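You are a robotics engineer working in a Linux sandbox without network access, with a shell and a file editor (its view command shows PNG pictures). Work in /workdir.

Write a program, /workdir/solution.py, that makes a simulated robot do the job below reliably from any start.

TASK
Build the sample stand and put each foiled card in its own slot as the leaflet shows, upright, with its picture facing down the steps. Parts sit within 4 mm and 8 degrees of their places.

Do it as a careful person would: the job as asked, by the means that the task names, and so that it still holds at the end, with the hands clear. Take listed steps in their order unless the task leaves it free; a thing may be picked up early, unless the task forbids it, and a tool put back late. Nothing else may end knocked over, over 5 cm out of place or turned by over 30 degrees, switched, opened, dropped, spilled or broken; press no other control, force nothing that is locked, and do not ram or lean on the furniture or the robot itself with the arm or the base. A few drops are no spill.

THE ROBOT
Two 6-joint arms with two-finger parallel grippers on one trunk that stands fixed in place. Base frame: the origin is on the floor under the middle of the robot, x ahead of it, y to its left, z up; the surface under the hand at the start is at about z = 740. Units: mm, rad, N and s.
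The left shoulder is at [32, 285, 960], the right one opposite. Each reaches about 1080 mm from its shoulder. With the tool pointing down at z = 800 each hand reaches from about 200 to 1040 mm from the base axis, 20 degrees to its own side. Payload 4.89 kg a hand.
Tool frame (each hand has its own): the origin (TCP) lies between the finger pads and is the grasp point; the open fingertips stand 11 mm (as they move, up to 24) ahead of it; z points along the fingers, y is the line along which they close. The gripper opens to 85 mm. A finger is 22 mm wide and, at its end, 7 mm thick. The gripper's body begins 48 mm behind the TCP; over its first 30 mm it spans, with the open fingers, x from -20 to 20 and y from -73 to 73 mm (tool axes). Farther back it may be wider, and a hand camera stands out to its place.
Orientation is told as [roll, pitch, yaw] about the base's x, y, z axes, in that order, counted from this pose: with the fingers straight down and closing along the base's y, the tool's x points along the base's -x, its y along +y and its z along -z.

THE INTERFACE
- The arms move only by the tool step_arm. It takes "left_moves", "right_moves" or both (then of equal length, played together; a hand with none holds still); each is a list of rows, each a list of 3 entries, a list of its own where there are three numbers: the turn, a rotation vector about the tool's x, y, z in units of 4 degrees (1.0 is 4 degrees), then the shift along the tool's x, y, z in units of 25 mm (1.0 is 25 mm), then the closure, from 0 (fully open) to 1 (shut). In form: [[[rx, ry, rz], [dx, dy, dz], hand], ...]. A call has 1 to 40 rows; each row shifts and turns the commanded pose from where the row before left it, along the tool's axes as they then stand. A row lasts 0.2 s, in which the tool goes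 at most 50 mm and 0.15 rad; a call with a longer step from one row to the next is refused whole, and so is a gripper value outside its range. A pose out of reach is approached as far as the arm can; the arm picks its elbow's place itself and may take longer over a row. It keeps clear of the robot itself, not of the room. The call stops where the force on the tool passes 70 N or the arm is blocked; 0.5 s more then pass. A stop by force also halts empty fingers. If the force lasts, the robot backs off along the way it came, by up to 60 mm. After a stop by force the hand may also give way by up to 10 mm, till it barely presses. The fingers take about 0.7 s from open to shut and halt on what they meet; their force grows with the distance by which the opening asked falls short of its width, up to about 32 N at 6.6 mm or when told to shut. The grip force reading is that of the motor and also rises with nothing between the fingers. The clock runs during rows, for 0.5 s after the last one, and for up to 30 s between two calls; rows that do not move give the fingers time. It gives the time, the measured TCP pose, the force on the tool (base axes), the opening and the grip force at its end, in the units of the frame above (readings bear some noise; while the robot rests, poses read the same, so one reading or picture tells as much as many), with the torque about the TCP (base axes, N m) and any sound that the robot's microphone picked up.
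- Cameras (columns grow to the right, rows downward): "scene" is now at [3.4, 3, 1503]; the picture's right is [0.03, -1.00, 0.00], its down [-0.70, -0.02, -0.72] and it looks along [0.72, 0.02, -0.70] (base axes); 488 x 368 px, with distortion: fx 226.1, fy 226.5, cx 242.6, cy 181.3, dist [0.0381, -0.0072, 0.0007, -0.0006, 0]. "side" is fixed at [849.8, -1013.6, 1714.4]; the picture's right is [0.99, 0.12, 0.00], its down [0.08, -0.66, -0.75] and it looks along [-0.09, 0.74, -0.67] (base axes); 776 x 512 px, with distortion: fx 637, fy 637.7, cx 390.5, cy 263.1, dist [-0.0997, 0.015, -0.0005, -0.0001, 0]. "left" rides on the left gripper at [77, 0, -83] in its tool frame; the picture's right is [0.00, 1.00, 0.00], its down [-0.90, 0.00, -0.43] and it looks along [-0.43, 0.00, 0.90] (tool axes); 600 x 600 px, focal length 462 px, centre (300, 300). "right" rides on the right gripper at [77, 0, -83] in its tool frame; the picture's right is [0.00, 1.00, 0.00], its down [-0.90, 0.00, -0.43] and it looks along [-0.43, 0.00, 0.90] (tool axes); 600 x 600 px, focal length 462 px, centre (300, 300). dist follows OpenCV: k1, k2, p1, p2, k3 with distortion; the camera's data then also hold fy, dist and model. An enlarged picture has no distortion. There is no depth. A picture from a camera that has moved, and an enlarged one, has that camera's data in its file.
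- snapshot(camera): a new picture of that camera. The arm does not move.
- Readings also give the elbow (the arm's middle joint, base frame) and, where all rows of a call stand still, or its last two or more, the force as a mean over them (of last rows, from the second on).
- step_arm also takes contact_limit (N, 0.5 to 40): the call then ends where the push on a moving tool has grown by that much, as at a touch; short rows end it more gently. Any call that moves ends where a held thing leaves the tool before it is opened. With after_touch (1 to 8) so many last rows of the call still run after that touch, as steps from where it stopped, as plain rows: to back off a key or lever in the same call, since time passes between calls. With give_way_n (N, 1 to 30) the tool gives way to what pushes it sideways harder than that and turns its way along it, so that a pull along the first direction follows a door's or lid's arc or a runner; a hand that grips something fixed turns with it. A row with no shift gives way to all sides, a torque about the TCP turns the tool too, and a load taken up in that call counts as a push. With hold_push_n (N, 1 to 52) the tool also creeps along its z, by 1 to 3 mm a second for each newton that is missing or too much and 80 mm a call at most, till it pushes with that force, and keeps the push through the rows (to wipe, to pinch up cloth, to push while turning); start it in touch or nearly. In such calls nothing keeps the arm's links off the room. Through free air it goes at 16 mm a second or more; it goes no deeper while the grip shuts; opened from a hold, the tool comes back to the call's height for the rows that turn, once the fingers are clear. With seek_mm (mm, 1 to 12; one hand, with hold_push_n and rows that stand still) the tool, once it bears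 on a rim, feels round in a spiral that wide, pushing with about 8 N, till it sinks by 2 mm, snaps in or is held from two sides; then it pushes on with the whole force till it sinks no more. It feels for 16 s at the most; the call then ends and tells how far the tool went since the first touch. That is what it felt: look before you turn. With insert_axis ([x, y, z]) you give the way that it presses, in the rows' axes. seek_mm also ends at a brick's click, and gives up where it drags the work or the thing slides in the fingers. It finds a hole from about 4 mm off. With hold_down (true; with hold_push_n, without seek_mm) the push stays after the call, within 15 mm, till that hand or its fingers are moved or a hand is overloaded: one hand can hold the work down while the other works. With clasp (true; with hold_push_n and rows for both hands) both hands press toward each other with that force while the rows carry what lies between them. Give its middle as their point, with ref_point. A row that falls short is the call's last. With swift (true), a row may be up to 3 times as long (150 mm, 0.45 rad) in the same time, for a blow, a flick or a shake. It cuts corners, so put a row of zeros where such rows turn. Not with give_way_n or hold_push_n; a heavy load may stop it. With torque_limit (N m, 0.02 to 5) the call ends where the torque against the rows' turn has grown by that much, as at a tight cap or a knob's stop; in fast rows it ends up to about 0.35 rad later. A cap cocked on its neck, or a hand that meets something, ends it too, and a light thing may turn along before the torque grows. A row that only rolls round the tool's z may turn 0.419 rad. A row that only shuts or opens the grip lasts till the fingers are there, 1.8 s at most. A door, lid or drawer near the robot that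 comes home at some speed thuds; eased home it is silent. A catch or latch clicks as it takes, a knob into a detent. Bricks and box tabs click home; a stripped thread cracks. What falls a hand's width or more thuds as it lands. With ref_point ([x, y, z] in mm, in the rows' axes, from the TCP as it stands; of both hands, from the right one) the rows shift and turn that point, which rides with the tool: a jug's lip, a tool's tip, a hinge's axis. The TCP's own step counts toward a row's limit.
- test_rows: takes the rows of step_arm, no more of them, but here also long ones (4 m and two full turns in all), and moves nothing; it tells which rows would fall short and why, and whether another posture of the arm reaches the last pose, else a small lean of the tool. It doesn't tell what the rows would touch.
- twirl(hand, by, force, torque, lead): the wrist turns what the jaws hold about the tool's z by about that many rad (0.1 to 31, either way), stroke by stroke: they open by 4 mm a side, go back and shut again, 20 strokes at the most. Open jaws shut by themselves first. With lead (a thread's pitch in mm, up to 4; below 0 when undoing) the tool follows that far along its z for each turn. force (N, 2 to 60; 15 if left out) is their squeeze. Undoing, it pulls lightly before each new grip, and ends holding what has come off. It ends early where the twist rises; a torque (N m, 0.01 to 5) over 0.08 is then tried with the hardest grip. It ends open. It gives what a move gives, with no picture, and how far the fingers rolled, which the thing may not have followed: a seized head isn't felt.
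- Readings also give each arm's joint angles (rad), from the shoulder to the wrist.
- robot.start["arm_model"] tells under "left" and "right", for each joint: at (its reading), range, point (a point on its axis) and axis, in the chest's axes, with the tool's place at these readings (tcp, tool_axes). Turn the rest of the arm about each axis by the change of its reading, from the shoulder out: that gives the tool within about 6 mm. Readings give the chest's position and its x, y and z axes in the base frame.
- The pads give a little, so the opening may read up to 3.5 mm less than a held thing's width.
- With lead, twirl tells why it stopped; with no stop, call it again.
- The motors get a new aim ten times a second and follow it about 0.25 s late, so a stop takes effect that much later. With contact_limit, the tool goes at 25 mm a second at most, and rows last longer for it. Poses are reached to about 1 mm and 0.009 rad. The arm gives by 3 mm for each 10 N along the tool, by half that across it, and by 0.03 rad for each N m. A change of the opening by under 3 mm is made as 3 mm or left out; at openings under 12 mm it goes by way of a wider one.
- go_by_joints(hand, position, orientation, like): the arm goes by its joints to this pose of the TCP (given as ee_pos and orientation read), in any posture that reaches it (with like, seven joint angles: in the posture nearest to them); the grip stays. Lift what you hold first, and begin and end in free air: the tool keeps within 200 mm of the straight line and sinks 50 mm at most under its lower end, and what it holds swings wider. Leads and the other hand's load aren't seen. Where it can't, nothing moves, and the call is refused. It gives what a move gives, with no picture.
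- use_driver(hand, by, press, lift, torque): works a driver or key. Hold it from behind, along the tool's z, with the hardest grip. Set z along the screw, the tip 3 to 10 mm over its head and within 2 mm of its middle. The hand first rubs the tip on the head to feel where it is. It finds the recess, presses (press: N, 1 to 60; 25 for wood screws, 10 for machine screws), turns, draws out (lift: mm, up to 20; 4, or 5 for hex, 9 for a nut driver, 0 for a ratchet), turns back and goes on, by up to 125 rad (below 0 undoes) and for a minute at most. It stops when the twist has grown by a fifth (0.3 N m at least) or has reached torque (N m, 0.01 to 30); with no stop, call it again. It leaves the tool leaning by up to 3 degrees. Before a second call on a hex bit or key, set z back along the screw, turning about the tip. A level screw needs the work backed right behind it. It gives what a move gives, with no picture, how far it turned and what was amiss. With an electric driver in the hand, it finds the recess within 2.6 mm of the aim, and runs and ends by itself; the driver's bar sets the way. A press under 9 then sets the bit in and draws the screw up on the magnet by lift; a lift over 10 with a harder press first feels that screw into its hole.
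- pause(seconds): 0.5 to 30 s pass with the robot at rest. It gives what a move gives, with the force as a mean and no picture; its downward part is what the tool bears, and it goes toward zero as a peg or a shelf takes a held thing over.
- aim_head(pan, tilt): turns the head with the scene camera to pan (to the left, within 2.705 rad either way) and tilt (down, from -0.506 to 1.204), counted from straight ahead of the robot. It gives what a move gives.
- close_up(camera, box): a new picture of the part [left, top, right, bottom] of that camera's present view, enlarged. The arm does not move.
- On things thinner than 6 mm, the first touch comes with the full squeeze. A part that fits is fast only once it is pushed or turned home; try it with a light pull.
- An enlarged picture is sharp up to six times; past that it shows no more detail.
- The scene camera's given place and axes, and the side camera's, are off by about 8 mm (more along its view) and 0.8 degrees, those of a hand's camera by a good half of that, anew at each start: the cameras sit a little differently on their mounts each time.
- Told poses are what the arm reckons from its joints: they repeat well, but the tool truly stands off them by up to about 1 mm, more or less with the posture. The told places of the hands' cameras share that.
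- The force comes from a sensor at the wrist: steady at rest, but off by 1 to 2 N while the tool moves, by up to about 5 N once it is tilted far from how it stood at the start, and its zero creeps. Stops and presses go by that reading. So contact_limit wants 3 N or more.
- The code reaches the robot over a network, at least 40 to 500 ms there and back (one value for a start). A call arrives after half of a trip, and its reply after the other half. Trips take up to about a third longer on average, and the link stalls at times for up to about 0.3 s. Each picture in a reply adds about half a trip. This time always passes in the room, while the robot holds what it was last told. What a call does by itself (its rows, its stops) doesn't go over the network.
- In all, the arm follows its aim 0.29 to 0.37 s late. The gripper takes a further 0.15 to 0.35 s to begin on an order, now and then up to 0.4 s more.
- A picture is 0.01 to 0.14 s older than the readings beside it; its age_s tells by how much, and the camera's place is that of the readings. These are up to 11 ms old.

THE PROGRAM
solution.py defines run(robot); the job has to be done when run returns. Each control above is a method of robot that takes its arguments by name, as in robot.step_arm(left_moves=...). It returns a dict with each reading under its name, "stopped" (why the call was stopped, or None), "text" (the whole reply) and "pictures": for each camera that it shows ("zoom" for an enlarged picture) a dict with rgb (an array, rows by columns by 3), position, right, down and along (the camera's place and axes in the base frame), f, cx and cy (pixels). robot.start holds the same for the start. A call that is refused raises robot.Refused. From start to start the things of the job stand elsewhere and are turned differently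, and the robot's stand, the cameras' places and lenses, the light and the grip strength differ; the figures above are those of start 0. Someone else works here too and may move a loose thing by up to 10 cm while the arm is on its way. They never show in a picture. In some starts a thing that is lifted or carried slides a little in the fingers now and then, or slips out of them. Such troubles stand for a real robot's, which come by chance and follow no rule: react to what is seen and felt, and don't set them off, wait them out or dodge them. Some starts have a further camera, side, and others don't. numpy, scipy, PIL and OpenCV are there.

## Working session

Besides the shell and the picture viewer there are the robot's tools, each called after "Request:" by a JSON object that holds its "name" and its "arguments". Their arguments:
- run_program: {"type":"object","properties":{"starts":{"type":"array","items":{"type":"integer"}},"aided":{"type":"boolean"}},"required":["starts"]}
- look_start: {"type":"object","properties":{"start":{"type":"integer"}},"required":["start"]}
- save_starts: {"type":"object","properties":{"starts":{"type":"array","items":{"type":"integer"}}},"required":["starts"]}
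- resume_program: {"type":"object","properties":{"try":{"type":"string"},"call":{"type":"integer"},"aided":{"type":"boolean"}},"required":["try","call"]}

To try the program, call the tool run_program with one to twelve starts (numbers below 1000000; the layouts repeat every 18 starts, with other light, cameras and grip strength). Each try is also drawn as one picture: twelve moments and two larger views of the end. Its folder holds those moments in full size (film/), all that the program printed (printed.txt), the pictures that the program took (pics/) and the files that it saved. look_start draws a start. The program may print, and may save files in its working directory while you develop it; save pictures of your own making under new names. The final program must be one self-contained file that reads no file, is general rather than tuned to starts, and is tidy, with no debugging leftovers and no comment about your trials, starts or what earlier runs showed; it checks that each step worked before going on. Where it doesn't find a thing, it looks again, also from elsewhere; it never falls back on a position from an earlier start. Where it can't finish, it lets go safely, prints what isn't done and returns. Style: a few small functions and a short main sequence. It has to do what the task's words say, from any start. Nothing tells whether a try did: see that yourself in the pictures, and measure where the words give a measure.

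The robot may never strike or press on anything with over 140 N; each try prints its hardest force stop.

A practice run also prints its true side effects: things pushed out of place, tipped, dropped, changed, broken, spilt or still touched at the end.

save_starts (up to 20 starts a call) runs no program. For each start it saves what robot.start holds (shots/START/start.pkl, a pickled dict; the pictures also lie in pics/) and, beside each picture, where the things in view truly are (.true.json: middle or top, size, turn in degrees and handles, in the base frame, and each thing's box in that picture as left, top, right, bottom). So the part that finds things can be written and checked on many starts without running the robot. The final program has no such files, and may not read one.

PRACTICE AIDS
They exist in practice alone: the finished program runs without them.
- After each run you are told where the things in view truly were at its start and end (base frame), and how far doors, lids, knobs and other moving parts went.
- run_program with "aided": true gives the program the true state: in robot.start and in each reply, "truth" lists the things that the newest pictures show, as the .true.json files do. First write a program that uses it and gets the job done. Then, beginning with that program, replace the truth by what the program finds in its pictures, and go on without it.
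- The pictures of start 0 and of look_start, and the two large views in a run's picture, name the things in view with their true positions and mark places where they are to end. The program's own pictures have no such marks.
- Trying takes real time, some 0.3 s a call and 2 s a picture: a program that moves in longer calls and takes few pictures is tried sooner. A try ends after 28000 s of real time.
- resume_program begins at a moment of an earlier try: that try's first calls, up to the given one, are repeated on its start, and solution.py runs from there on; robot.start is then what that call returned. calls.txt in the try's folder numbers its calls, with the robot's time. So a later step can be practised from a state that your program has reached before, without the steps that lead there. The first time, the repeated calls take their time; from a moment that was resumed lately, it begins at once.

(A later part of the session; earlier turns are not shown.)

```bash
cd /workdir && sed -n 800,1200p core.py
```

```text
def visit(bench, hand, base, stations):
    """Views from stations given as (x, y, z, yaw, lean) from a base, with the other hand out of the way."""
    park(bench, bench.other(hand))
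    views = []
    for x, y, z, yaw, lean in stations:
        travel(bench, hand, hand.drawn_in(base @ shift(x, y, z) @ turn(z=yaw) @ turn(y=-lean) @ DOWN, 25), 85)
        views.append(bench.look(hand))
    return views


# ---------------------------------------------------------------- the stand

def supports(bench, place):
    """The things that the part at a place goes into; None for one that is not in the stand yet."""
    shape, index = place[:2]
    if shape is CHEEK:
        return [bench.plinth]
    return [bench.built.get(under) for under in ([(CHEEK, 1), (CHEEK, -1)] if shape is RAIL else [(RAIL, index)])]


def seat(bench, place):
    """The pose of the part at a place, from where its supports were last seen."""
    (shape, index), under = place[:2], [thing.pose for thing in supports(bench, place)]
    if shape is CHEEK:
        return shift(*apply(under[0], (0, index * PEG_SPAN, 18 - GROOVE))) @ turn(z=heading(under[0][:2, 0]))
    if shape is CARD:
        ends = sorted(apply(under[0], [(-1, 0, 18), (1, 0, 18)]), key=lambda end: -end @ bench.plinth.pose[:3, 1])
        along = (1 - place[2]) * SLOT_PITCH
    else:
        ends, along = [apply(pose, (STEPS[index][0], 0, STEPS[index][1])) for pose in under], 0
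    return shift(*np.mean(ends, 0)) @ turn(z=heading(ends[0] - ends[1])) @ shift(along, 0, -SLOT * (shape is CARD))


def seated(bench, place, part):
    """Whether a part sits in its place; a rail may do so either way round."""
    middle = shift(*part.shape.middle)
    error = inv(seat(bench, place) @ middle) @ part.pose @ middle
    angle = min(norm(spin_of(error @ turn(z=yaw))) for yaw in (0, 180 * (part.shape is RAIL)))
    return (abs(error[:3, 3]) < (3.5, 5.5, 3.5)).all() and angle < 7


def wanted(place):
    return LEAFLET[place[1]][place[2]] if place[0] is CARD else None


def describe(place):
    if place[0] is CHEEK:
        return "left cheek" if place[1] > 0 else "right cheek"
    return " ".join([*(wanted(place) or ()), place[0].name, f"of step {place[1] + 1}"])


# ---------------------------------------------------------------- the survey

SURE = 0.73                             # the share of its edges that leaves no doubt about a find
MARKED = 0.08                           # the least by which marks() bears out a part's face
LYING = (8, 8, 0.5, 0.2, 0.2, 5)        # doubts along and about a thing's axes, for fit()
TUMBLED = (6, 6, 6, 8, 8, 8)
STANDING = (1.5, 1.5, 0.5, 0.4, 0.3, 0.5)
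SLOTTED = (2, 2, 0.5, 1, 0.5, 1)
HELD = {CHEEK: (0.02, 0.1, 3, 0.2, 0.02, 0.1), RAIL: (3, 0.1, 3, 0.2, 3, 0.1), CARD: (3, 0.1, 3, 0.2, 3, 0.1)}
HEAD = (0.5, 0.5, 0.5, 0.15, 0.15, 0.05)
LEFT_STATIONS = [(-60, 200, 290, 0, -15), (-130, 310, 260, 0, 0)]   # over the board's half where the wood lies
LENGTHWISE = [shift(x) for x in (0, -13, 13)]   # starting poses for search()
SLID = [shift(x, 0, -z) for z in range(0, 56, 8) for x in (0, -9, 9)[:3 if z < 10 else 1]] + [turn(y=-8), turn(y=8)]


def calibrate(bench, hand):
    """Looks at the plinth from three sides to find how the hand's camera really sits."""
    side = hand.side
    views = visit(bench, hand, bench.plinth.pose, [(-50, side * 120, 220, -side * 90, 0),
                                                   (-130, side * 40, 230, 0, 0), (-50, side * 40, 200, side * 90, -10)])
    plinth, pads = bench.plinth, Thing(OPEN_PADS, np.eye(4), hand)
    board = inv(plinth.pose) @ bench.board.pose
    hand.mount.pose = HAND_CAMERA
    loose = {plinth: (30, 30, 0.01, 0.02, 0.02, 4), hand.mount: (4, 4, 6, 0.6, 0.6, 0.6)}
    search(views, [plinth], loose, around(24), (20, 12, 6, 3))
    search(views, [plinth], loose, around(7), (6, 3, 1.5, 0))
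    loose = {plinth: (3, 3, 1, 0.02, 0.02, 1), hand.mount: (2, 2, 2, 0.4, 0.4, 0.4)}
    if min(fit(views, [plinth, pads], loose, [pads], (4, 2, 1, 0)).values()) < 0.65:
        raise Trouble("the plinth was not recognised")
    bench.board.pose = plinth.pose @ board
    return views


def upright(bench, pose):
    """The pose of a part that stands level on the board at this place."""
    return shift(*pose[:2, 3], bench.board.pose[2, 3] + 12.5) @ turn(z=heading(pose[:2, 0]))


def level(bench, part):
    distance, angle = apart(part.pose, upright(bench, part.pose))
    return distance < 3 and angle < 4


def identify(bench, views, shape, label, pose):
    """The part that fits the views best near a proposed pose, and its share."""
    part, rolls = Thing(shape, pose, label=label), [turn(x=a) for a in (0, 30, 60)]
    part.pivot, things = shift(*shape.middle), bench.things + [part]
    share = search(views, things, {part: TUMBLED}, rolls if shape is RAIL else rolls[:1], (12, 5, 2, 0))
    if share > 0.25:
        turn_to_marks(views, part, things)
        share = search(views, things, {part: TUMBLED}, LENGTHWISE)
    part.pivot = np.eye(4)
    if level(bench, part):
        part.pose = upright(bench, part.pose)
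        share = fit(views, things, {part: LYING})[part]
    return part, min(share, SURE) if shape is CARD and marks(views, part, things) < MARKED else share


def overlaps(part, others):
    """Whether a part cuts through another of its kind, or is that one found once more."""
    return any(gap(part.shape.at(part.pose), t.shape.at(t.pose)) < -5
               or norm(apply(part.pose, part.shape.middle) - apply(t.pose, t.shape.middle)) < 12 for t in others)


def over(slab, points, margin=0):
    """Whether points lie over the board or the plinth, grown by a margin."""
    return (abs(apply(inv(slab.pose), points)[..., :2]) < slab.shape.size[:2] / 2 + margin).all()


def rests(bench, part):
    """Whether a part is at the board and touches something there, without being sunk in it."""
    body, floor = part.shape.at(part.pose), solids([(bench.board.pose, BOARD.boxes[:1]), (np.eye(4), TABLE)])
    return (over(bench.board, apply(part.pose, part.shape.middle), 30)
            and gap(body, bench.obstacles([])) < 6 and gap(body, floor) > -6)


def lacking(bench):
    """The shape and the label of each part that is not known to be anywhere."""
    needed = Counter((place[0], wanted(place)) for place in PLACES)
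    return list((needed - Counter((t.shape, t.label) for t in bench.things)).elements())


def find_part(bench, views, shape, label, least):
    """Adds the best find of a part of this kind to the known things, if the views bear out this share of it."""
    best = None
    for pose in proposals(views, bench.things, shape, label[0] if label else "wood")[:6]:
        part, share = identify(bench, views, shape, label, pose)
        if share > least and rests(bench, part) and not overlaps(part, [t for t in bench.things if t.shape is shape]):
            best, least = part, share
        if best and least > SURE:
            break
    if best:
        bench.things.append(best)
        bench.focus = best.pose[:2, 3]


def find_lacking(bench, views):
    """Finds the parts that are plain to see first, since they help to tell what hides the others."""
    for least in (SURE, SURE, 0.55):
        for shape, label in lacking(bench)[::-1]:
            find_part(bench, views, shape, label, least)


def find_slotted(bench, views, least):
    """Adds the lacking cards that stand in a slot of the rack or of the stand, and tells the loose cards apart."""
    places, known = [place for place in bench.todo() if place[0] is CARD], bench.loose(CARD)
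    poses = rack_slots(bench.board) + [seat(bench, place) for place in places if all(supports(bench, place))]
    cards = [Thing(CARD, pose) for pose in poses if len(known) < len(places)]
    cards = [card for card in cards if not overlaps(card, known)]
    shares = fit(views, bench.things + cards, dict.fromkeys(cards, SLOTTED), reaches=(6, 3, 1.5, 0))
    cards = [card for card in sorted(cards, key=shares.get, reverse=True) if shares[card] > least]
    bench.things += cards[:len(places) - len(known)]
    label_cards(views, bench.loose(CARD), [wanted(place) for place in places], bench.things)


def overview(bench):
    return bench.watch(np.array([830, 0, TABLE_Z]), 1150)


def rack_views(bench):
    return visit(bench, bench.right, bench.board.pose, [(-20, -265, 220, 0, 0), (-130, -265, 210, 0, 0)])


def survey(bench):
    """Finds the board, the plinth and the parts, and how the cameras sit; a second attempt looks from elsewhere."""
    for hand in bench.hands:
        bench.move(hand, *next(paths(hand, hand.pose, hand.home)))
    whole, bench.things, bench.surveys = overview(bench), [], bench.surveys + 1
    first = [whole] if bench.surveys % 2 else visit(bench, bench.right, shift(z=TABLE_Z), [(620, -50, 500, 0, 0)])
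    bench.board, bench.plinth = bench.things = find_board_and_plinth(first[0])
    fit(first, bench.things, dict.fromkeys(bench.things, (20, 20, 0.01, 0.01, 0.01, 4)), reaches=(25, 8, 3))
    left = calibrate(bench, bench.left)
    left += visit(bench, bench.left, bench.board.pose, LEFT_STATIONS)
    right, rack = calibrate(bench, bench.right), rack_views(bench)
    search(left + right + rack, bench.things, {bench.board: (20, 20, 3, 0.05, 0.05, 3)},
           [shift(y=y) for y in (0, -35, 35)], (25, 8, 3, 0))
    find_slotted(bench, rack, 0.45)
    if len(bench.loose(CARD)) < 6:
        raise Trouble("the rack of cards was not recognised")
    fit([whole], bench.things, {whole.mount: (8, 8, 8, 1, 1, 1)}, [bench.board, bench.plinth], (60, 15, 5))
    find_lacking(bench, left + right + [whole])
    fit([whole], bench.things, {whole.mount: (3, 3, 3, 0.3, 0.3, 0.3)}, bench.things)
    bench.head, bench.surveyed = whole.mount.pose, True


def inspect(bench):
    """Looks at the stand from the front and strikes off the topmost parts that do not sit in their places."""
    views = visit(bench, bench.right, bench.plinth.pose, [(-150, -20, 250, 0, 25)])
    park(bench, *bench.hands)
    views.append(bench.watch(apply(bench.plinth.pose, (0, 0, 70)), 380))
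    loose = {t: SLOTTED if t.shape is CARD else STANDING for t in (bench.plinth, *bench.built.values())}
    shares = fit(views, bench.things, {**loose, views[-1].mount: HEAD})
    bearing = [thing for place in bench.built for thing in supports(bench, place)]
    bench.built = {place: part for place, part in bench.built.items()
                   if part in bearing or shares[part] > 0.4 and seated(bench, place, part)}
    return views


def look_round(bench, point):
    """Views of a point on the board from several sides."""
    point = bench.board.pose[:2, 3] + np.clip(point - bench.board.pose[:2, 3], (-130, -290), (130, 290))
    stations = [(*apply(turn(z=yaw), (-110, 0, 230)), yaw, 15) for yaw in (-100, 0, 100)] + [(0, 0, 230, 0, -15)]
    views = visit(bench, bench.nearest(point)[0], shift(*point, TABLE_Z + 12), stations)
    park(bench, *bench.hands)
    return views + [bench.watch(np.r_[point, TABLE_Z + 40], 450)]


def look_again(bench):
    """Checks the stand and the loose parts, and finds anew those that are not where they were."""
    views = inspect(bench)
    if any(place[0] is not CARD for place in bench.todo()):
        views += visit(bench, bench.left, bench.board.pose, LEFT_STATIONS + [(-40, 120, 280, -90, 0)])
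    views += rack_views(bench) + look_round(bench, bench.focus) + [overview(bench)]
    shares = fit(views, bench.things, dict.fromkeys(bench.loose(CHEEK, RAIL, CARD), SLOTTED))
    bench.things = [t for t in bench.things if t not in shares or shares[t] > 0.65
                    or t.shape is CARD and shares[t] > 0.45 and marks(views, t, bench.things) > MARKED]
    find_lacking(bench, views)
    find_slotted(bench, views, 0.6)
    for part in bench.loose(RAIL, CARD):
        turn_to_marks(views, part, bench.things)


# ---------------------------------------------------------------- choosing a grip

def rolled(angle):
    """Rolls a rail about its own length."""
    return shift(*RAIL.middle) @ turn(x=angle) @ shift(*-RAIL.middle)


# For each shape its grips: how awkward it is, a frame whose y is the closing line, the places (x, z) in that frame
# that the fingertips may reach down to, the best first, and how far the tool may lean.
GRIPS = {CHEEK: [(0, turn(), [(10, 24)], 45), (100, turn(), [(10, 24), (48, 10), (48, 55), (-45, 10)], 180),
                 (100, shift(44) @ turn(z=90), [(-3, 58), (3, 58)], 180),
                 *((100, shift(z=28) @ turn(x=roll), [(-17, -3)], 45) for roll in (90, -90))],
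         RAIL: [(abs(roll), rolled(roll), [(x, 3) for x in (0, 30, -30, 60, -60, 100, -100)], 45)
                for roll in (0, 90, -90, 180)],
         CARD: [(0, turn(), [(0, z) for z in (19, 28, 38, 50, 58, 63)], 180),
                (20, turn(), [(x, z) for z in (33, 8, 58) for x in (-18, 18)], 180)]}
SHUT = 0.5         # the opening with which the fingertips drag a card
FIRM = 16          # how hard (N) they press on a flat one
RACK_FRONT = -117  # how far forward on the board a card's middle can lie on the rack
SCOOP_PITCH = 25   # how steeply the tool points down to scoop up a lying card


def width(shape, hold):
    """How wide a shape is between the pads of a tool at this pose in its frame."""
    x, y, z = apply(inv(hold), shape.points).T
    return 2 * abs(y[(abs(x) < 11) & (z < 21)]).max(initial=shape.size.min() / 2)


def opening_for(shape, hold):
    return np.clip(width(shape, hold) + 9, 14, 85)


@functools.cache
def holds(shape, step=7.5):
    """Tool poses in a shape's frame that hold it by two flat sides, each with how awkward it is, the best first."""
    found = []
    for base, grip, places, most in GRIPS[shape]:
        for (x, z), lean, yaw in itertools.product(places, np.arange(-most, most + 1, step), (0, 180)):
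            tips = grip @ shift(x, 0, z + 10 * abs(np.sin(np.radians(lean)))) @ turn(z=yaw) @ turn(y=-lean) @ DOWN
            hold = tips @ shift(z=-fingertip(min(width(shape, tips @ shift(z=-21)), 85)))
            if gap(solids([(hold, gripper_boxes(opening_for(shape, hold)))]), shape.at(turn())) > 1.5:
                found.append((base + norm(np.subtract((x, z), places[0])) ** 2 / 150 + max(lean, -2 * lean) / 3, hold))
    return sorted(found, key=lambda each: each[0])


def resting(part):
    """The poses that a part may be gripped as: a rail may be reversed, and rolls square in the closing fingers."""
    if part.shape is not RAIL:
        return [(0, part.pose)]
    return [(2 * abs(roll) + 15 * max(0, abs(roll) - 20), shift(z=abs(roll) / 3.6) @ pose @ rolled(roll))
            for pose in (part.pose, part.pose @ turn(z=180)) for roll in (0, -10, 10, -20, 20, -22.5, 22.5, -25, 25)]


def liftable(shape, pose, others):
    """Whether nothing lies on a part at this pose."""
    return all(gap(shape.at(shift(z=z) @ pose), others) > -2 for z in (14, 25, LIFT))


def room(shape, pose, tool, others, margin=1):
    """Whether the fingers can open and close round a part at a pose without meeting anything else."""
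    hold = inv(pose) @ tool
    return free([tool, tool], gripper(width(shape, hold), opening_for(shape, hold)), others, margin)


def can_set(shape, goal, hand, hold, others, margin=1):
    return hand.strain(goal @ hold) < np.inf and room(shape, goal, goal @ hold, others, margin)


def picks(bench, part, goal=None):
    """The hand, the hold and the tool's pose for each way to grip a part and take it to a goal, the easiest first."""
    options, poses, others = [], resting(part), bench.obstacles([part])
    for (cost, hold), hand in itertools.product(holds(part.shape), bench.hands):
        at_goal = 0 if goal is None else hand.strain(goal @ hold)
        for extra, pose in poses if at_goal < np.inf else ():
            options.append((cost + extra + max(at_goal, hand.strain(pose @ hold)), hand, hold, pose @ hold))
    for cost, hand, hold, tool in sorted((each for each in options if each[0] < np.inf), key=lambda each: each[0]):
        load = gripper(width(part.shape, hold)) + [(inv(hold), part.shape.boxes)]
        if not bench.missed(tool) and room(part.shape, part.pose, tool, others) and (goal is None or (
                can_set(part.shape, goal, hand, hold, others)
                and route(hand, shift(z=LIFT) @ tool, shift(z=LIFT) @ goal @ hold, load, others, SAG[part.shape]))):
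            yield cost, hand, hold, tool


def meeting(bench, shape, first, second, slack=0):
    """A pose of a part in front of the stand at which the two hands can have these holds on it at once, if any."""
    if first[0] is second[0] or abs(first[1][:3, 2] @ second[1][:3, 2]) > 0.55 + 0.1 * slack:
        return None
    left, right = (dict([first[:2], second[:2]])[hand] for hand in bench.hands)
    if gap(*(solids([(hold, gripper_boxes(opening_for(shape, hold)))]) for hold in (left, right))) < 3 - 2.5 * slack:
        return None
    between = frame((left + right)[:3, 3] / 2, (right - left)[:3, 2], -(left + right)[:3, 2])
    for yaw in (0, 30, -30):
        pose = shift(bench.plinth.pose[0, 3] - 120, 0, TABLE_Z + 230) @ turn(z=yaw) @ inv(between)
        if min(bench.left.spare(pose @ left), bench.right.spare(pose @ right)) > 30:
            return pose
    return None


def relay(bench, part, starts, goal):
    """The shortest chain of hands and holds from one of the starts, through hand-overs, to one that suits a goal."""
    def extended(chains, links):
        for link in links:
            fitting = (chain + [link] for chain in chains if meeting(bench, shape, chain[-1], link) is not None)
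            yield from itertools.islice(fitting, 1)

    shape, others, chains = part.shape, bench.obstacles([part]), [[start] for start in starts]
    ends = [(hand, hold) for _, hold in holds(shape) for hand in bench.hands
            if can_set(shape, goal, hand, hold, others)]
    for _ in range(3):
        for chain in extended(chains, ends):
            return chain
        chains = list(extended(chains, [(hand, hold) for _, hold in holds(shape, 15) for hand in bench.hands]))
    return None


def free_spots(bench, part):
    """Places on the board with room to set a part down."""
    others = solids([(t.pose, t.shape.boxes) for t in bench.things if t not in (part, bench.board)])
    for margin, y, yaw, x in itertools.product((22, 12), (220, 270, 170, 330, 245, 195, 295), (0, 60, 120),
                                               (-20, 30, -80, 80)):
        spot = bench.board.pose @ shift(x, y, 12) @ turn(z=yaw)
        if over(bench.board, apply(spot, part.shape.points)) and gap(part.shape.at(spot), others) > margin:
            yield spot


def rim(lean):
    """In a card's frame, a tool at its edge that points at its middle, from the top or from this far round."""
    middle = shift(*CARD.middle) @ turn(y=lean)
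    x, _, z = apply(inv(middle), CARD.points).T
    return middle @ shift(z=z[abs(x) < 11].max()) @ DOWN


def scoops(bench, card):
    """The hand, the hold and the tool's pose for each way to get one open finger under an edge of a lying card."""
    others, pads = bench.obstacles([card]), [(np.eye(4), gripper_boxes(85)[[4, 8]])]
    squarest = sorted(range(0, 360, 15), key=lambda lean: abs((lean + 45) % 90 - 45))
    for lean, yaw, hand in itertools.product(squarest, (0, 180), bench.nearest(card.pose[:, 3])):
        edge = card.pose @ rim(lean) @ turn(z=yaw)
        up, pitch = np.sign(edge[2, 1]), SCOOP_PITCH + np.degrees(np.arcsin(edge[2, 2]))
        tool = edge @ turn(x=up * pitch) @ shift(0, up * 40, -4)
        way = [tool @ shift(z=-APPROACH[CARD] - 20), tool, shift(*8 * tool[:2, 2]) @ tool]
        if (abs(edge[2, 1]) > 0.85 and tool[0, 2] > 0.7 and hand.spare(tool) > 30 and not bench.missed(tool)
                and free(way, pads, others, -1) and free(shift(z=12) @ np.array(way), gripper(85, 2), others, 1)):
            yield hand, rim(lean) @ turn(z=yaw), tool


def on_rack(bench, point, margin=0):
    return (abs(apply(inv(bench.board.pose), point)[:2] - RACK) < np.add((125, 80), margin)).all()


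def pushes(bench, card):
    """The hand, opening, way and push for each means to push a flat card by its edge to the rack's front."""
    others, board = bench.obstacles([card]), bench.board.pose
    x, y, _ = apply(inv(board) @ card.pose, CARD.middle)
    lanes = np.clip(y, -300, -230), -265, -300, -230
    for lane, yaw, hand in itertools.product(lanes, (0, 180), bench.nearest(card.pose[:, 3])):
        way = RACK_FRONT - x, lane - y
        ahead = board @ shift(x, y, 24) @ turn(z=heading(way))
        rear = apply(inv(ahead) @ card.pose, CARD.points)[:, 0].min()
        half = CARD.size[2 if abs(ahead[:3, 0] @ card.pose[:3, 2]) > 0.7 else 0] / 2   # once square to the fingers
        path = [ahead @ shift(along - 11, 0, fingertip(30)) @ turn(z=yaw) @ DOWN for along in (rear - 4, norm(way) - half)]
        load = gripper(30) + [(inv(path[0]) @ card.pose, CARD.boxes)]
        if (on_rack(bench, path[0][:3, 3], (6, 18)) and min(map(hand.spare, path)) > 10
                and free([shift(z=3) @ pose for pose in (path[0], *path)], load, others, 0)):
            yield hand, 30, path, 3


def drags(bench, card):
```

```bash
cd /workdir && sed -n 1200,1590p core.py
```

```text
def drags(bench, card):
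    """The hand, opening, way and push for each means to drag a lying card to the rack's or the board's front."""
    others, board, middle = bench.obstacles([card]), bench.board.pose, apply(card.pose, CARD.middle)
    _, y, z = apply(inv(board), middle)
    front, lanes, lying = -152, (y, y - 50, y + 50), card.pose
    now = shift(*middle) @ turn(z=heading(card.pose[:2, 2]))
    spots = [now[:3, :2] @ spot for spot in ((0, 0), (25, 0), (-25, 0), (0, 16), (0, -16))]
    racked = [spot for spot in spots if on_rack(bench, middle + spot, 3)]
    if racked:   # pressed there, it lies flat on the rack even if it hangs over the edge
        now, z, spots = shift(z=25 - z) @ now, 25, racked
        front, lanes, lying = RACK_FRONT, (-265, -295, -235), now @ frame((-37.5, 0, 0), (0, 0, 1), (1, 0, 0))
    for spot, yaw, lane, hand in itertools.product(spots, (0, 90, -90), lanes, bench.nearest(middle)):
        start = shift(*now[:3, 3] + spot) @ shift(z=fingertip(SHUT) + 2) @ turn(z=yaw) @ DOWN
        way = apply(board, (front + max(0, -spot[0]), lane, z)) - now[:3, 3]
        load = gripper(SHUT) + [(inv(start) @ shift(z=2) @ lying, CARD.boxes)]
        for corners in [], [(way[0], 0)], [(0, way[1])]:
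            path = [start] + [shift(*corner) @ start for corner in (*corners, way)]
            if abs(lane) < 335 and min(hand.spare(start), hand.spare(path[-1])) > 10 and free(path, load, others, 0):
                yield hand, SHUT, path, FIRM if abs(lying[2, 1]) > 0.99 else 4


def aloft(card):
    """Whether a card rests higher than it could on the rack or the plinth."""
    return apply(card.pose, CARD.points)[:, 2].min() > TABLE_Z + 40


def shoves(bench, card):
    """A spot on a tilted card's edge, high up, and a free shift from there; off the stand, if it lies on that."""
    others, downhill = bench.obstacles([card]), card.pose[:2, 1] * np.sign(card.pose[2, 1]) / norm(card.pose[:2, 1])
    spots = [card.pose @ rim(lean) @ shift(along) for lean in (0, 90, -90, 180) for along in (0, 20, -20)]
    spots = sorted(spots, key=lambda spot: 12 * spot[0, 2] - spot[2, 3])
    for spot, length, drift in itertools.product(spots, (160, 130, 100, 70, 40, 25), (0,) if aloft(card) else (0.5, 0)):
        way = spot[:2, 2] / norm(spot[:2, 2]) + drift * downhill
        push = shift(*length * way / norm(way))
        end = apply(push @ card.pose, CARD.middle)
        if (spot[:2, 2] @ downhill > -0.3 and over(bench.board, end, -20)
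                and not (aloft(card) and over(bench.plinth, end, 10))
                and free([np.eye(4), push], [(card.pose, CARD.boxes)], others, -2.5)):
            yield spot, push


def pokes(bench, card):
    """The hand, opening, way and push for each means to poke a tilted card off what it leans on."""
    others, body, floor = bench.obstacles([card]), CARD.at(card.pose), bench.board.pose[2, 3]
    for spot, push in shoves(bench, card):
        heights, hands = (floor + 15, floor + 27, floor + 33, spot[2, 3] - 5), bench.nearest(card.pose[:, 3])
        for lean, yaw, z, hand in itertools.product((0, 25, -25, 35, -35), (0, 180, 90, -90), heights, hands):
            opening = 8 if yaw % 180 else 30
            tips = shift(*spot[:2, 3], z + abs(lean) / 5) @ turn(z=heading(spot[:2, 2])) @ shift(-20)
            start = tips @ turn(z=yaw) @ turn(y=lean) @ shift(z=fingertip(opening)) @ DOWN
            if (tips[2, 3] < spot[2, 3] + 2 and min(hand.spare(start), hand.spare(push @ start)) > 10
                    and free([start, start], gripper(opening), body, 0)
                    and free([start, start, push @ start], gripper(opening), others, 1.5)):
                yield hand, opening, [start, push @ start], 0


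# ---------------------------------------------------------------- picking and placing

def holding(hand, shape, hold):
    return -1.5 < hand.opening - width(shape, hold) < 3


def grasp(bench, part, hand, hold, tool):
    """Brings the open fingers round a part and shuts them on it."""
    bench.move(hand, tool @ shift(z=-APPROACH[part.shape]), stride=15)
    if bench.feel(hand, tool, 3) > 3.5:
        raise Trouble(f"the fingers met something beside the {part.shape.name}")
    bench.grip(hand, 0)
    if not holding(hand, part.shape, hold):
        raise Trouble(f"the {part.shape.name} is not in the grip")
    error = inv(hand.pose) @ tool
    part.pose = part.grasped = shift(*error[:3, 3] * (1, 0, 1)) @ turn(y=spin_of(error)[1]) @ inv(hold)
    part.holder = hand


def pick(bench, part, hand, hold, tool):
    """Looks at a part from close by, grips it and lifts it."""
    park(bench, bench.other(hand))
    relative, bench.focus = inv(part.pose) @ tool, part.pose[:2, 3]
    travel(bench, hand, hand.drawn_in(tool @ shift(z=-APPROACH[part.shape] - 30), 5), opening_for(part.shape, relative))
    views = [bench.look(hand)]
    if (search(views, bench.things, {part: LYING}, LENGTHWISE) if level(bench, part) and part.shape is not CARD
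            else fit(views, bench.things, {part: SLOTTED}, reaches=(1.5, 0))[part]) < SEEN[part.shape]:
        raise Trouble(f"the {part.shape.name} is not where it was")
    bench.misses.append((part.label, tool))   # until the grip holds
    grasp(bench, part, hand, hold, part.pose @ relative)
    bench.misses.pop()
    part.origin = part.world()
    bench.move(hand, shift(z=LIFT) @ hand.pose, stride=8)


def scoop(bench, card, hand, hold, tool):
    """Slips the lower finger under a lying card's edge, tilts the card up on it, reaches further in and grips."""
    park(bench, bench.other(hand))
    travel(bench, hand, tool @ shift(z=-APPROACH[CARD]), 85)
    bench.misses.append((card.label, tool))   # until the grip holds
    bench.feel(hand, tool @ shift(z=-12), 5)
    if bench.feel(hand, tool @ shift(z=4), 0.8) > 8:
        raise Trouble("the finger did not get under the card")
    bench.feel(hand, shift(*4 * tool[:2, 2], 1.5) @ hand.pose, 1)
    bench.move(hand, shift(z=12) @ hand.pose, stride=2)
    bench.grip(hand, 24)
    bench.feel(hand, hand.pose @ shift(z=30), 2)
    bench.grip(hand, 0)
    if not holding(hand, CARD, hold):
        raise Trouble("the card is not in the grip")
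    bench.misses.pop()
    card.origin, bench.focus = card.pose, card.pose[:2, 3]
    card.pose, card.grasped, card.holder = inv(hold), inv(hold), hand
    bench.move(hand, shift(z=LIFT) @ hand.pose, stride=8)


def wipe(bench, hand, path, push):
    """Leads the fingertips slowly along a path, pressing down, until they are held up or slip off a flat card."""
    options = {"hold_push_n": push, "contact_limit": 10 + 1.5 * push} if push else {"contact_limit": 6}
    rows = hand.rest(4) + hand.rows(path, 2 if push else 5)
    lowest = hand.pose[2, 3] - 1.5 if push == FIRM else TABLE_Z
    for first in range(0, len(rows), 10):
        if bench.step(hand, rows[first:first + 10], **options) or hand.pose[2, 3] < lowest:
            break


def slide(bench, card):
    """Slides a card toward where it lies flat and can be scooped up; tells whether there was a way."""
    tilt, middle = np.degrees(np.arccos(abs(card.pose[2, 1]))), apply(card.pose, CARD.middle)
    ways = itertools.chain(pokes(bench, card) if (tilt < 80 if aloft(card) else 6 < tilt < 87) else (),
                           pushes(bench, card) if tilt < 12 and on_rack(bench, middle, 10) else (),
                           drags(bench, card) if tilt < 45 and not aloft(card) else ())
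    in_vain = sum(norm(middle - earlier) < 8 for earlier in bench.slides)
    ways = list(itertools.islice(ways, 1 + 12 * in_vain))   # another way for a card that did not budge
    if not ways or in_vain > 3 or len(bench.slides) > 24:
        return False
    hand, opening, path, push = ways[-1]
    bench.slides.append(middle)
    park(bench, bench.other(hand))
    travel(bench, hand, path[0] @ shift(z=-65), opening)
    bench.feel(hand, path[0] @ shift(z=-6), 4)
    touched = bench.feel(hand, path[0] @ shift(z=10), 1) > 1.5
    path = [shift(*hand.pose[:3, 3] - path[0][:3, 3]) @ pose for pose in path]
    wipe(bench, hand, path, push * touched)
    card.pose = hand.pose @ inv(path[0]) @ card.pose
    bench.focus = card.pose[:2, 3]
    bench.step(hand, hand.rows([hand.pose @ shift(z=-12)], 4))
    bench.move(hand, hand.drawn_in(hand.pose @ shift(z=-55), 5), stride=12)
    look_again(bench)
    return True


def glance(bench, hand, part):
    return [bench.look(hand), bench.watch(part.world()[:3, 3], 330)]


def find_in_fingers(bench, part, views):
    """Finds how far a held part has slid or turned since it was gripped; tells whether it is seen there."""
    hand, part.pose = part.holder, part.grasped
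    if not holding(hand, part.shape, inv(part.grasped)):
        raise Trouble(f"the {part.shape.name} has left the fingers")
    part.pivot = inv(part.world()) @ frame(apply(hand.pose, (0, 0, 14)), hand.pose[:3, 1], (0, 0, 1))
    for play in (0.1, 6):   # square between the pads, or else a little askew
        doubts = np.multiply(HELD[part.shape], (1, play) * 3)
        if search(views, bench.things, {part: doubts}, SLID, (8, 3, 0)) > SEEN_HELD[part.shape]:
            return True
        part.pose = part.grasped
    return fit(views, bench.things, {part: HELD[part.shape]}, reaches=(1, 0))[part] > 0.45   # or just as it was gripped


def hand_over(bench, part, taker, hold):
    """Passes a held part to the other hand, unless it has slid too far for that hold."""
    giver, back = part.holder, shift(z=-APPROACH[part.shape] - 30)
    pose = meeting(bench, part.shape, (giver, inv(part.pose)), (taker, hold))
    travel(bench, giver, pose @ inv(part.pose))
    travel(bench, taker, pose @ hold @ back, opening_for(part.shape, hold))
    if not find_in_fingers(bench, part, [bench.look(taker)] + glance(bench, giver, part)):
        raise Trouble(f"the {part.shape.name} is not seen in the fingers")
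    if meeting(bench, part.shape, (giver, inv(part.pose)), (taker, hold), slack=1) is not None:
        grasp(bench, part, taker, hold, part.world() @ hold)
        bench.grip(giver, giver.opening + 12)
        bench.move(giver, giver.pose @ back, stride=12)
    park(bench, bench.other(part.holder))


def pass_on(bench, part, goal):
    """Passes a held part from hand to hand until one holds it so that it can be set at a goal."""
    for count in range(8):
        now = part.holder, inv(part.pose)
        if can_set(part.shape, goal, *now, bench.obstacles([part]), margin=max(1 - count, -2)):
            return
        chain = relay(bench, part, [now], goal)
        if not chain:
            break
        hand_over(bench, part, *chain[1])
    raise Trouble(f"the {part.shape.name} cannot be turned upright")


def fetch(bench, part, goals):
    """Gets a part into a hand that can set it at one of the goals, and returns that goal; None if there is no way."""
    for goal in goals:
        for way in picks(bench, part, goal):
            pick(bench, part, *way[1:])
            return goal
    starts = [way[1:] for way in itertools.islice(picks(bench, part), 30)]
    for goal in goals if starts else ():
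        chain = relay(bench, part, starts, goal)
        if chain:
            pick(bench, part, *chain[0])
            pass_on(bench, part, goal)
            return goal
    for way in scoops(bench, part) if part.shape is CARD else ():
        scoop(bench, part, *way)
        pass_on(bench, part, goals[0])
        return goals[0]
    return None


def measure(bench, hand, part, place, earlier):
    """Fits the held part and its supports to new views and to the hand's earlier ones; returns the hand's views."""
    views = earlier + glance(bench, hand, part)
    stand = {**dict.fromkeys(supports(bench, place), STANDING), views[-1].mount: HEAD}
    fit(views, bench.things, stand, reaches=(6, 2.5, 1))
    if not earlier and not find_in_fingers(bench, part, views):
        raise Trouble(f"the {part.shape.name} is not seen in the fingers")
    fit(views, bench.things, {part: HELD[part.shape], **stand}, reaches=(0.7, 0) if part.shape is CARD else (2, 0.7, 0))
    views[-2].outdated = part
    return views[:-1]


def nudged(hand, part, goal):
    """The tool's pose, whole millimetres and half degrees away as the arm moves, that best suits a goal."""
    feet = [(x * min(part.shape.size[0] / 2, PEG_SPAN), 0, 0) for x in (-1, 1)]
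    needed = np.rint(2 * spin_of(goal @ inv(part.world()))) / 2
    options = []
    for extra in itertools.product((0, -0.5, 0.5), repeat=3):
        tool = shift(*hand.pose[:3, 3]) @ turn(*needed + extra) @ shift(*-hand.pose[:3, 3]) @ hand.pose
        misses = apply(goal, feet) - apply(tool @ part.pose, feet)
        way = np.rint(misses.mean(0))
        options.append((abs(misses - way)[:, :2].max() + 0.2 * apart(tool @ part.pose, goal)[1], shift(*way) @ tool))
    return min(options, key=lambda option: option[0])[1]


def lower(bench, hand, part, goal):
    """Lowers the held part from just over its place; tells whether it went in rather than landing on the rim."""
    for height in (6, 4, 2):
        bench.feel(hand, nudged(hand, part, shift(z=DEPTH[part.shape] + height) @ goal), 4)

    def sink(height, stride):
        return bench.feel(hand, shift(z=goal[2, 3] + height - part.world()[2, 3]) @ hand.pose, stride)

    if sink(DEPTH[part.shape] - 3, 0.5) < 1.6 and sink(-1, 0.8) < 3.5:
        return True
    if part.shape is CHEEK:
        bench.seek(hand)
    return part.shape is CHEEK and sink(-1, 0.8) < 3.5


def insert(bench, hand, part, place):
    """Measures and lowers until the held part is in its place, aiming a little to each side in later attempts."""
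    def above(height):
        return shift(z=DEPTH[part.shape] + height) @ seat(bench, place) @ inv(part.pose)

    for aside in ((0, 0), (0, 0), (0, 0.6), (0, -0.6), (0.8, 0), (-0.8, 0)):
        back, sag = above(0)[:2, 0], SAG[part.shape]
        travel(bench, hand, hand.drawn_in(shift(*40 * back / norm(back)) @ above(40 + sag / 2), 5), sag=sag)
        views = measure(bench, hand, part, place, [])
        travel(bench, hand, above(22))
        bench.feel(hand, above(8), 4)
        measure(bench, hand, part, place, views)
        if lower(bench, hand, part, seat(bench, place) @ shift(*aside)):
            return
        bench.move(hand, shift(z=25) @ hand.pose, stride=5)
    raise Trouble(f"the {part.shape.name} does not go into its place")


def let_go(bench, hand, part):
    opening = opening_for(part.shape, inv(part.grasped))
    part.pose, part.holder, part.pivot = part.world(), None, np.eye(4)
    bench.grip(hand, opening)
    bench.move(hand, hand.drawn_in(shift(z=65) @ hand.pose, 5), stride=12)


def set_down(bench, part, spot):
    """Lowers a held part at a spot until it touches, and lets go."""
    hand = part.holder
    travel(bench, hand, shift(z=LIFT + 15) @ spot @ inv(part.pose), sag=SAG[part.shape])
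    find_in_fingers(bench, part, glance(bench, hand, part))
    for height in (22, 18, 15):
        bench.feel(hand, nudged(hand, part, shift(z=height) @ spot), 4)
    bench.feel(hand, shift(z=-24) @ hand.pose, 0.8)
    let_go(bench, hand, part)
    part.pose, bench.focus = spot, spot[:2, 3]


def put_away(bench, part):
    """Sets a held part down where it was picked up or, if the hand cannot, as it hangs on a free part of the board."""
    spot = part.origin
    if not can_set(part.shape, spot, part.holder, inv(part.pose), bench.obstacles([part])):
        points = apply(part.world(), part.shape.points)
        place = next(free_spots(bench, part), spot)[:3, 3]
        spot = shift(*place - (*points.mean(0)[:2], points[:, 2].min())) @ part.world()
    set_down(bench, part, spot)


def seat_part(bench, part, place):
    """Puts a held part into its place, lets go and checks that it sits there."""
    hand = part.holder
    insert(bench, hand, part, place)
    let_go(bench, hand, part)
    views, bench.focus = glance(bench, hand, part), part.pose[:2, 3]
    loose = {**dict.fromkeys([part] + supports(bench, place), STANDING), views[-1].mount: HEAD}
    share = fit(views, bench.things, loose, reaches=(2.5, 1, 0))[part]
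    turn_to_marks(views, part, bench.things)
    if share < 0.4 or not seated(bench, place, part):
        raise Trouble(f"the {describe(place)} does not sit right")
    if part.shape is not CHEEK and marks(views, part, bench.things) < MARKED:
        raise Trouble(f"the {describe(place)} does not show the right side")
    bench.built[place] = part


def fill(bench, place):
    """Takes the right part to a place; tells whether there was a way. Wood that lies badly is first set down better."""
    parts, goal = [part for part in bench.loose(place[0]) if part.label == wanted(place)], seat(bench, place)
    for part in sorted(parts, key=lambda each: (level(bench, each), each.pose[0, 3])):
        if seated(bench, place, part):
            bench.built[place] = part
            return True
        if not all(liftable(part.shape, pose, bench.obstacles([part])) for pose in (part.pose, goal)):
            continue
        if part.shape is not CARD and not (level(bench, part) and next(picks(bench, part, goal), [np.inf])[0] < 45):
            spot = fetch(bench, part, list(itertools.islice(free_spots(bench, part), 8)))
            if spot is not None:
                set_down(bench, part, spot)
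        if fetch(bench, part, [goal]) is not None:
            seat_part(bench, part, place)
            return True
        if part.shape is CARD and aloft(part) and slide(bench, part):   # off the stand, while there is room to
            return True
    return False


def retreat(bench):
    """Frees both hands and parks them."""
    for part in [t for t in bench.things if t.holder and not holding(t.holder, t.shape, inv(t.grasped))]:
        bench.focus = part.world()[:2, 3]
        part.pose, part.holder, part.pivot = part.origin, None, np.eye(4)
    held = [t for t in bench.things if t.holder]
    for hand in bench.hands:
        if not any(t.holder is hand for t in held) and apart(hand.pose, hand.home)[0] > 20:
            if hand.closure == 1:
                bench.grip(hand, hand.opening + 10)
            bench.move(hand, hand.drawn_in(hand.pose @ shift(z=-70), 5), stride=12)
            park(bench, hand)
    for part in held:
        bench.move(part.holder, part.holder.drawn_in(shift(z=LIFT) @ part.holder.pose, 5), stride=8)
        put_away(bench, part)
    park(bench, *bench.hands)


def build(bench):
    """Fills the places in the leaflet's order, as far as the parts can be had, and checks the finished stand."""
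    (look_again if bench.surveyed else survey)(bench)
    while todo := bench.todo():
        missed = Counter(label for label, _ in bench.misses)
        places = sorted((place for place in todo if place[0] is todo[0][0]), key=lambda place: missed[wanted(place)])
        cards = bench.loose(CARD) if todo[0][0] is CARD else []
        if not any(fill(bench, place) for place in places) and not any(slide(bench, card) for card in cards):
            raise Trouble(f"the {describe(todo[0])} is not in sight or out of reach")
    inspect(bench)
    if bench.todo():
        raise Trouble(f"the {describe(bench.todo()[0])} is not in its place")


def run(robot):
    bench, setbacks = Bench(robot), []
    while setbacks.count(len(bench.built)) < 6 and len(setbacks) < 20:
        try:
            if setbacks:
                retreat(bench)
            build(bench)
            print("The stand is built and all nine cards are in their slots.")
            return
        except (Trouble, robot.Refused) as trouble:
            print(f"Setback: {trouble}.")
            setbacks.append(len(bench.built))
    try:
        retreat(bench)
    except (Trouble, robot.Refused) as trouble:
        print(f"The hands are not clear: {trouble}.")
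    print("Not done:", ", ".join(describe(place) for place in bench.todo()))
```

```bash
cd /workdir && cat tstate.py | head -40; diff core_v13.py core.py | head -150; ls sv
```

```text
"""plans the rest of the job from cached states, without the robot"""
import tplan2 as T
from tplan2 import *
def bench_of(name):
    S=pickle.load(open(f'states/{name}.pkl','rb'))
    class R: start={**S['start'],**{h+k:v for h,s in(('left',1),('right',-1)) for k,v in(('_ee_pos',[560,430*s,1030]),('_orientation',[0,0,0]),('_gripper_width',85))}}
    b=Bench(R)
    for d in S['things']:
        t=Thing(SH[d['shape']],d['pose']);t.label=d['label'];b.things.append(t)
    b.board,b.plinth=b.things[:2];b.built={(SH[p[0]],*p[1:]):b.things[i] for p,i in S['built'].items()};b.surveyed=True
    return b
if __name__=='__main__':
  for name in sys.argv[1:]:
    b=bench_of(name);out.clear();t0=time.time()
    try:
      rest(b)
    except Trouble as t: out.append('TROUBLE '+str(t))
    print(name,' '.join(out),'%.0fs'%(time.time()-t0),flush=True)
97a98,103
> def distances(points, others):
>     """How far each point is from the nearest of the solids."""
>     return np.min([norm(np.maximum(abs((points - centre) @ axes.T) - half, 0), axis=1)
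>                    for centre, axes, half in zip(*others)], axis=0)
> 
> 
466c472
<     votes *= np.clip(norm(usual - sought, axis=1) / 0.1 - 1.5, 0, 1) * np.where(front < 0, 0.25, 1)
---
>     votes *= np.clip(norm(usual - sought, axis=1) / 0.1 - 1.5, 0, 1) * np.where(front < 0, 0.08, 1)
489a496
>     known = solids([(t.pose, t.shape.boxes) for t in things])
502c509,510
<         scores = coverage(pictures, shape, centres, spins)
---
>         afloat = np.maximum(distances(centres, known) - shape.size[2] / 2 - 10, 0)
>         scores = coverage(pictures, shape, centres, spins) - afloat / 100
774c782,786
<     path = route(hand, hand.pose, goal, load, bench.obstacles(held, [bench.other(hand)]), sag)
---
>     obstacles, back = bench.obstacles(held, [bench.other(hand)]), hand.drawn_in(hand.pose @ shift(z=-40), 5)
>     path = route(hand, hand.pose, goal, load, obstacles, sag)
>     if path is None and free([hand.pose, back], load, obstacles, 0):   # out from under something first
>         bench.move(hand, back, stride=12)
>         path = route(hand, hand.pose, goal, load, obstacles, sag)
909,911c921,924
<     """Whether a part is at the board and touches something there."""
<     middle = apply(part.pose, part.shape.middle)
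<     return over(bench.board, middle, 30) and gap(part.shape.at(part.pose), bench.obstacles([])) < 6
---
>     """Whether a part is at the board and touches something there, without being sunk in it."""
>     body, floor = part.shape.at(part.pose), solids([(bench.board.pose, BOARD.boxes[:1]), (np.eye(4), TABLE)])
>     return (over(bench.board, apply(part.pose, part.shape.middle), 30)
>             and gap(body, bench.obstacles([])) < 6 and gap(body, floor) > -6)
1037a1051
> RACK_FRONT = -117  # how far forward on the board a card's middle can lie on the rack
1068,1069c1082,1083
<     return [(2 * abs(roll), shift(z=abs(roll) / 3.3) @ part.pose @ turn(z=yaw) @ rolled(roll))
<             for yaw in (0, 180) for roll in range(-40, 41, 10)]
---
>     return [(2 * abs(roll) + 15 * max(0, abs(roll) - 20), shift(z=abs(roll) / 3.6) @ pose @ rolled(roll))
>             for pose in (part.pose, part.pose @ turn(z=180)) for roll in (0, -10, 10, -20, 20, -22.5, 22.5, -25, 25)]
1164a1179,1199
> def on_rack(bench, point, margin=0):
>     return (abs(apply(inv(bench.board.pose), point)[:2] - RACK) < np.add((125, 80), margin)).all()
> 
> 
> def pushes(bench, card):
>     """The hand, opening, way and push for each means to push a flat card by its edge to the rack's front."""
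>     others, board = bench.obstacles([card]), bench.board.pose
>     x, y, _ = apply(inv(board) @ card.pose, CARD.middle)
>     lanes = np.clip(y, -300, -230), -265, -300, -230
>     for lane, yaw, hand in itertools.product(lanes, (0, 180), bench.nearest(card.pose[:, 3])):
>         way = RACK_FRONT - x, lane - y
>         ahead = board @ shift(x, y, 24) @ turn(z=heading(way))
>         rear = apply(inv(ahead) @ card.pose, CARD.points)[:, 0].min()
>         half = CARD.size[2 if abs(ahead[:3, 0] @ card.pose[:3, 2]) > 0.7 else 0] / 2   # once square to the fingers
>         path = [ahead @ shift(along - 11, 0, fingertip(30)) @ turn(z=yaw) @ DOWN for along in (rear - 4, norm(way) - half)]
>         load = gripper(30) + [(inv(path[0]) @ card.pose, CARD.boxes)]
>         if (on_rack(bench, path[0][:3, 3], (6, 18)) and min(map(hand.spare, path)) > 10
>                 and free([shift(z=3) @ pose for pose in (path[0], *path)], load, others, 0)):
>             yield hand, 30, path, 3
> 
> 
1172,1175c1207,1210
<     on_rack = [spot for spot in spots if (abs(apply(inv(board), middle + spot)[:2] - RACK) < (128, 83)).all()]
<     if on_rack:   # pressed there, it lies flat on the rack even if it hangs over the edge
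<         now, z, spots = shift(z=25 - z) @ now, 25, on_rack
<         front, lanes, lying = -117, (-265, -295, -235), now @ frame((-37.5, 0, 0), (0, 0, 1), (1, 0, 0))
---
>     racked = [spot for spot in spots if on_rack(bench, middle + spot, 3)]
>     if racked:   # pressed there, it lies flat on the rack even if it hangs over the edge
>         now, z, spots = shift(z=25 - z) @ now, 25, racked
>         front, lanes, lying = RACK_FRONT, (-265, -295, -235), now @ frame((-37.5, 0, 0), (0, 0, 1), (1, 0, 0))
1180,1181c1215
<         sidestep = [[(10, 0), (10, way[1])]] if on_rack else []   # in line with the slots, its edge dips into one
<         for corners in sidestep + [[], [(way[0], 0)], [(0, way[1])]]:
---
>         for corners in [], [(way[0], 0)], [(0, way[1])]:
1291a1326
>                            pushes(bench, card) if tilt < 12 and on_rack(bench, middle, 10) else (),
051_start5000.pkl
051_start5001.pkl
051_start5002.pkl
051_start5003.pkl
051_start5004.pkl
051_start5005.pkl
051_start5006.pkl
051_start5007.pkl
051_start5008.pkl
051_start5009.pkl
051_start5010.pkl
051_start5011.pkl
056_start6000.pkl
056_start6001.pkl
056_start6002.pkl
056_start6003.pkl
056_start6004.pkl
056_start6005.pkl
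056_start6006.pkl
056_start6007.pkl
056_start6008.pkl
056_start6009.pkl
056_start6010.pkl
```

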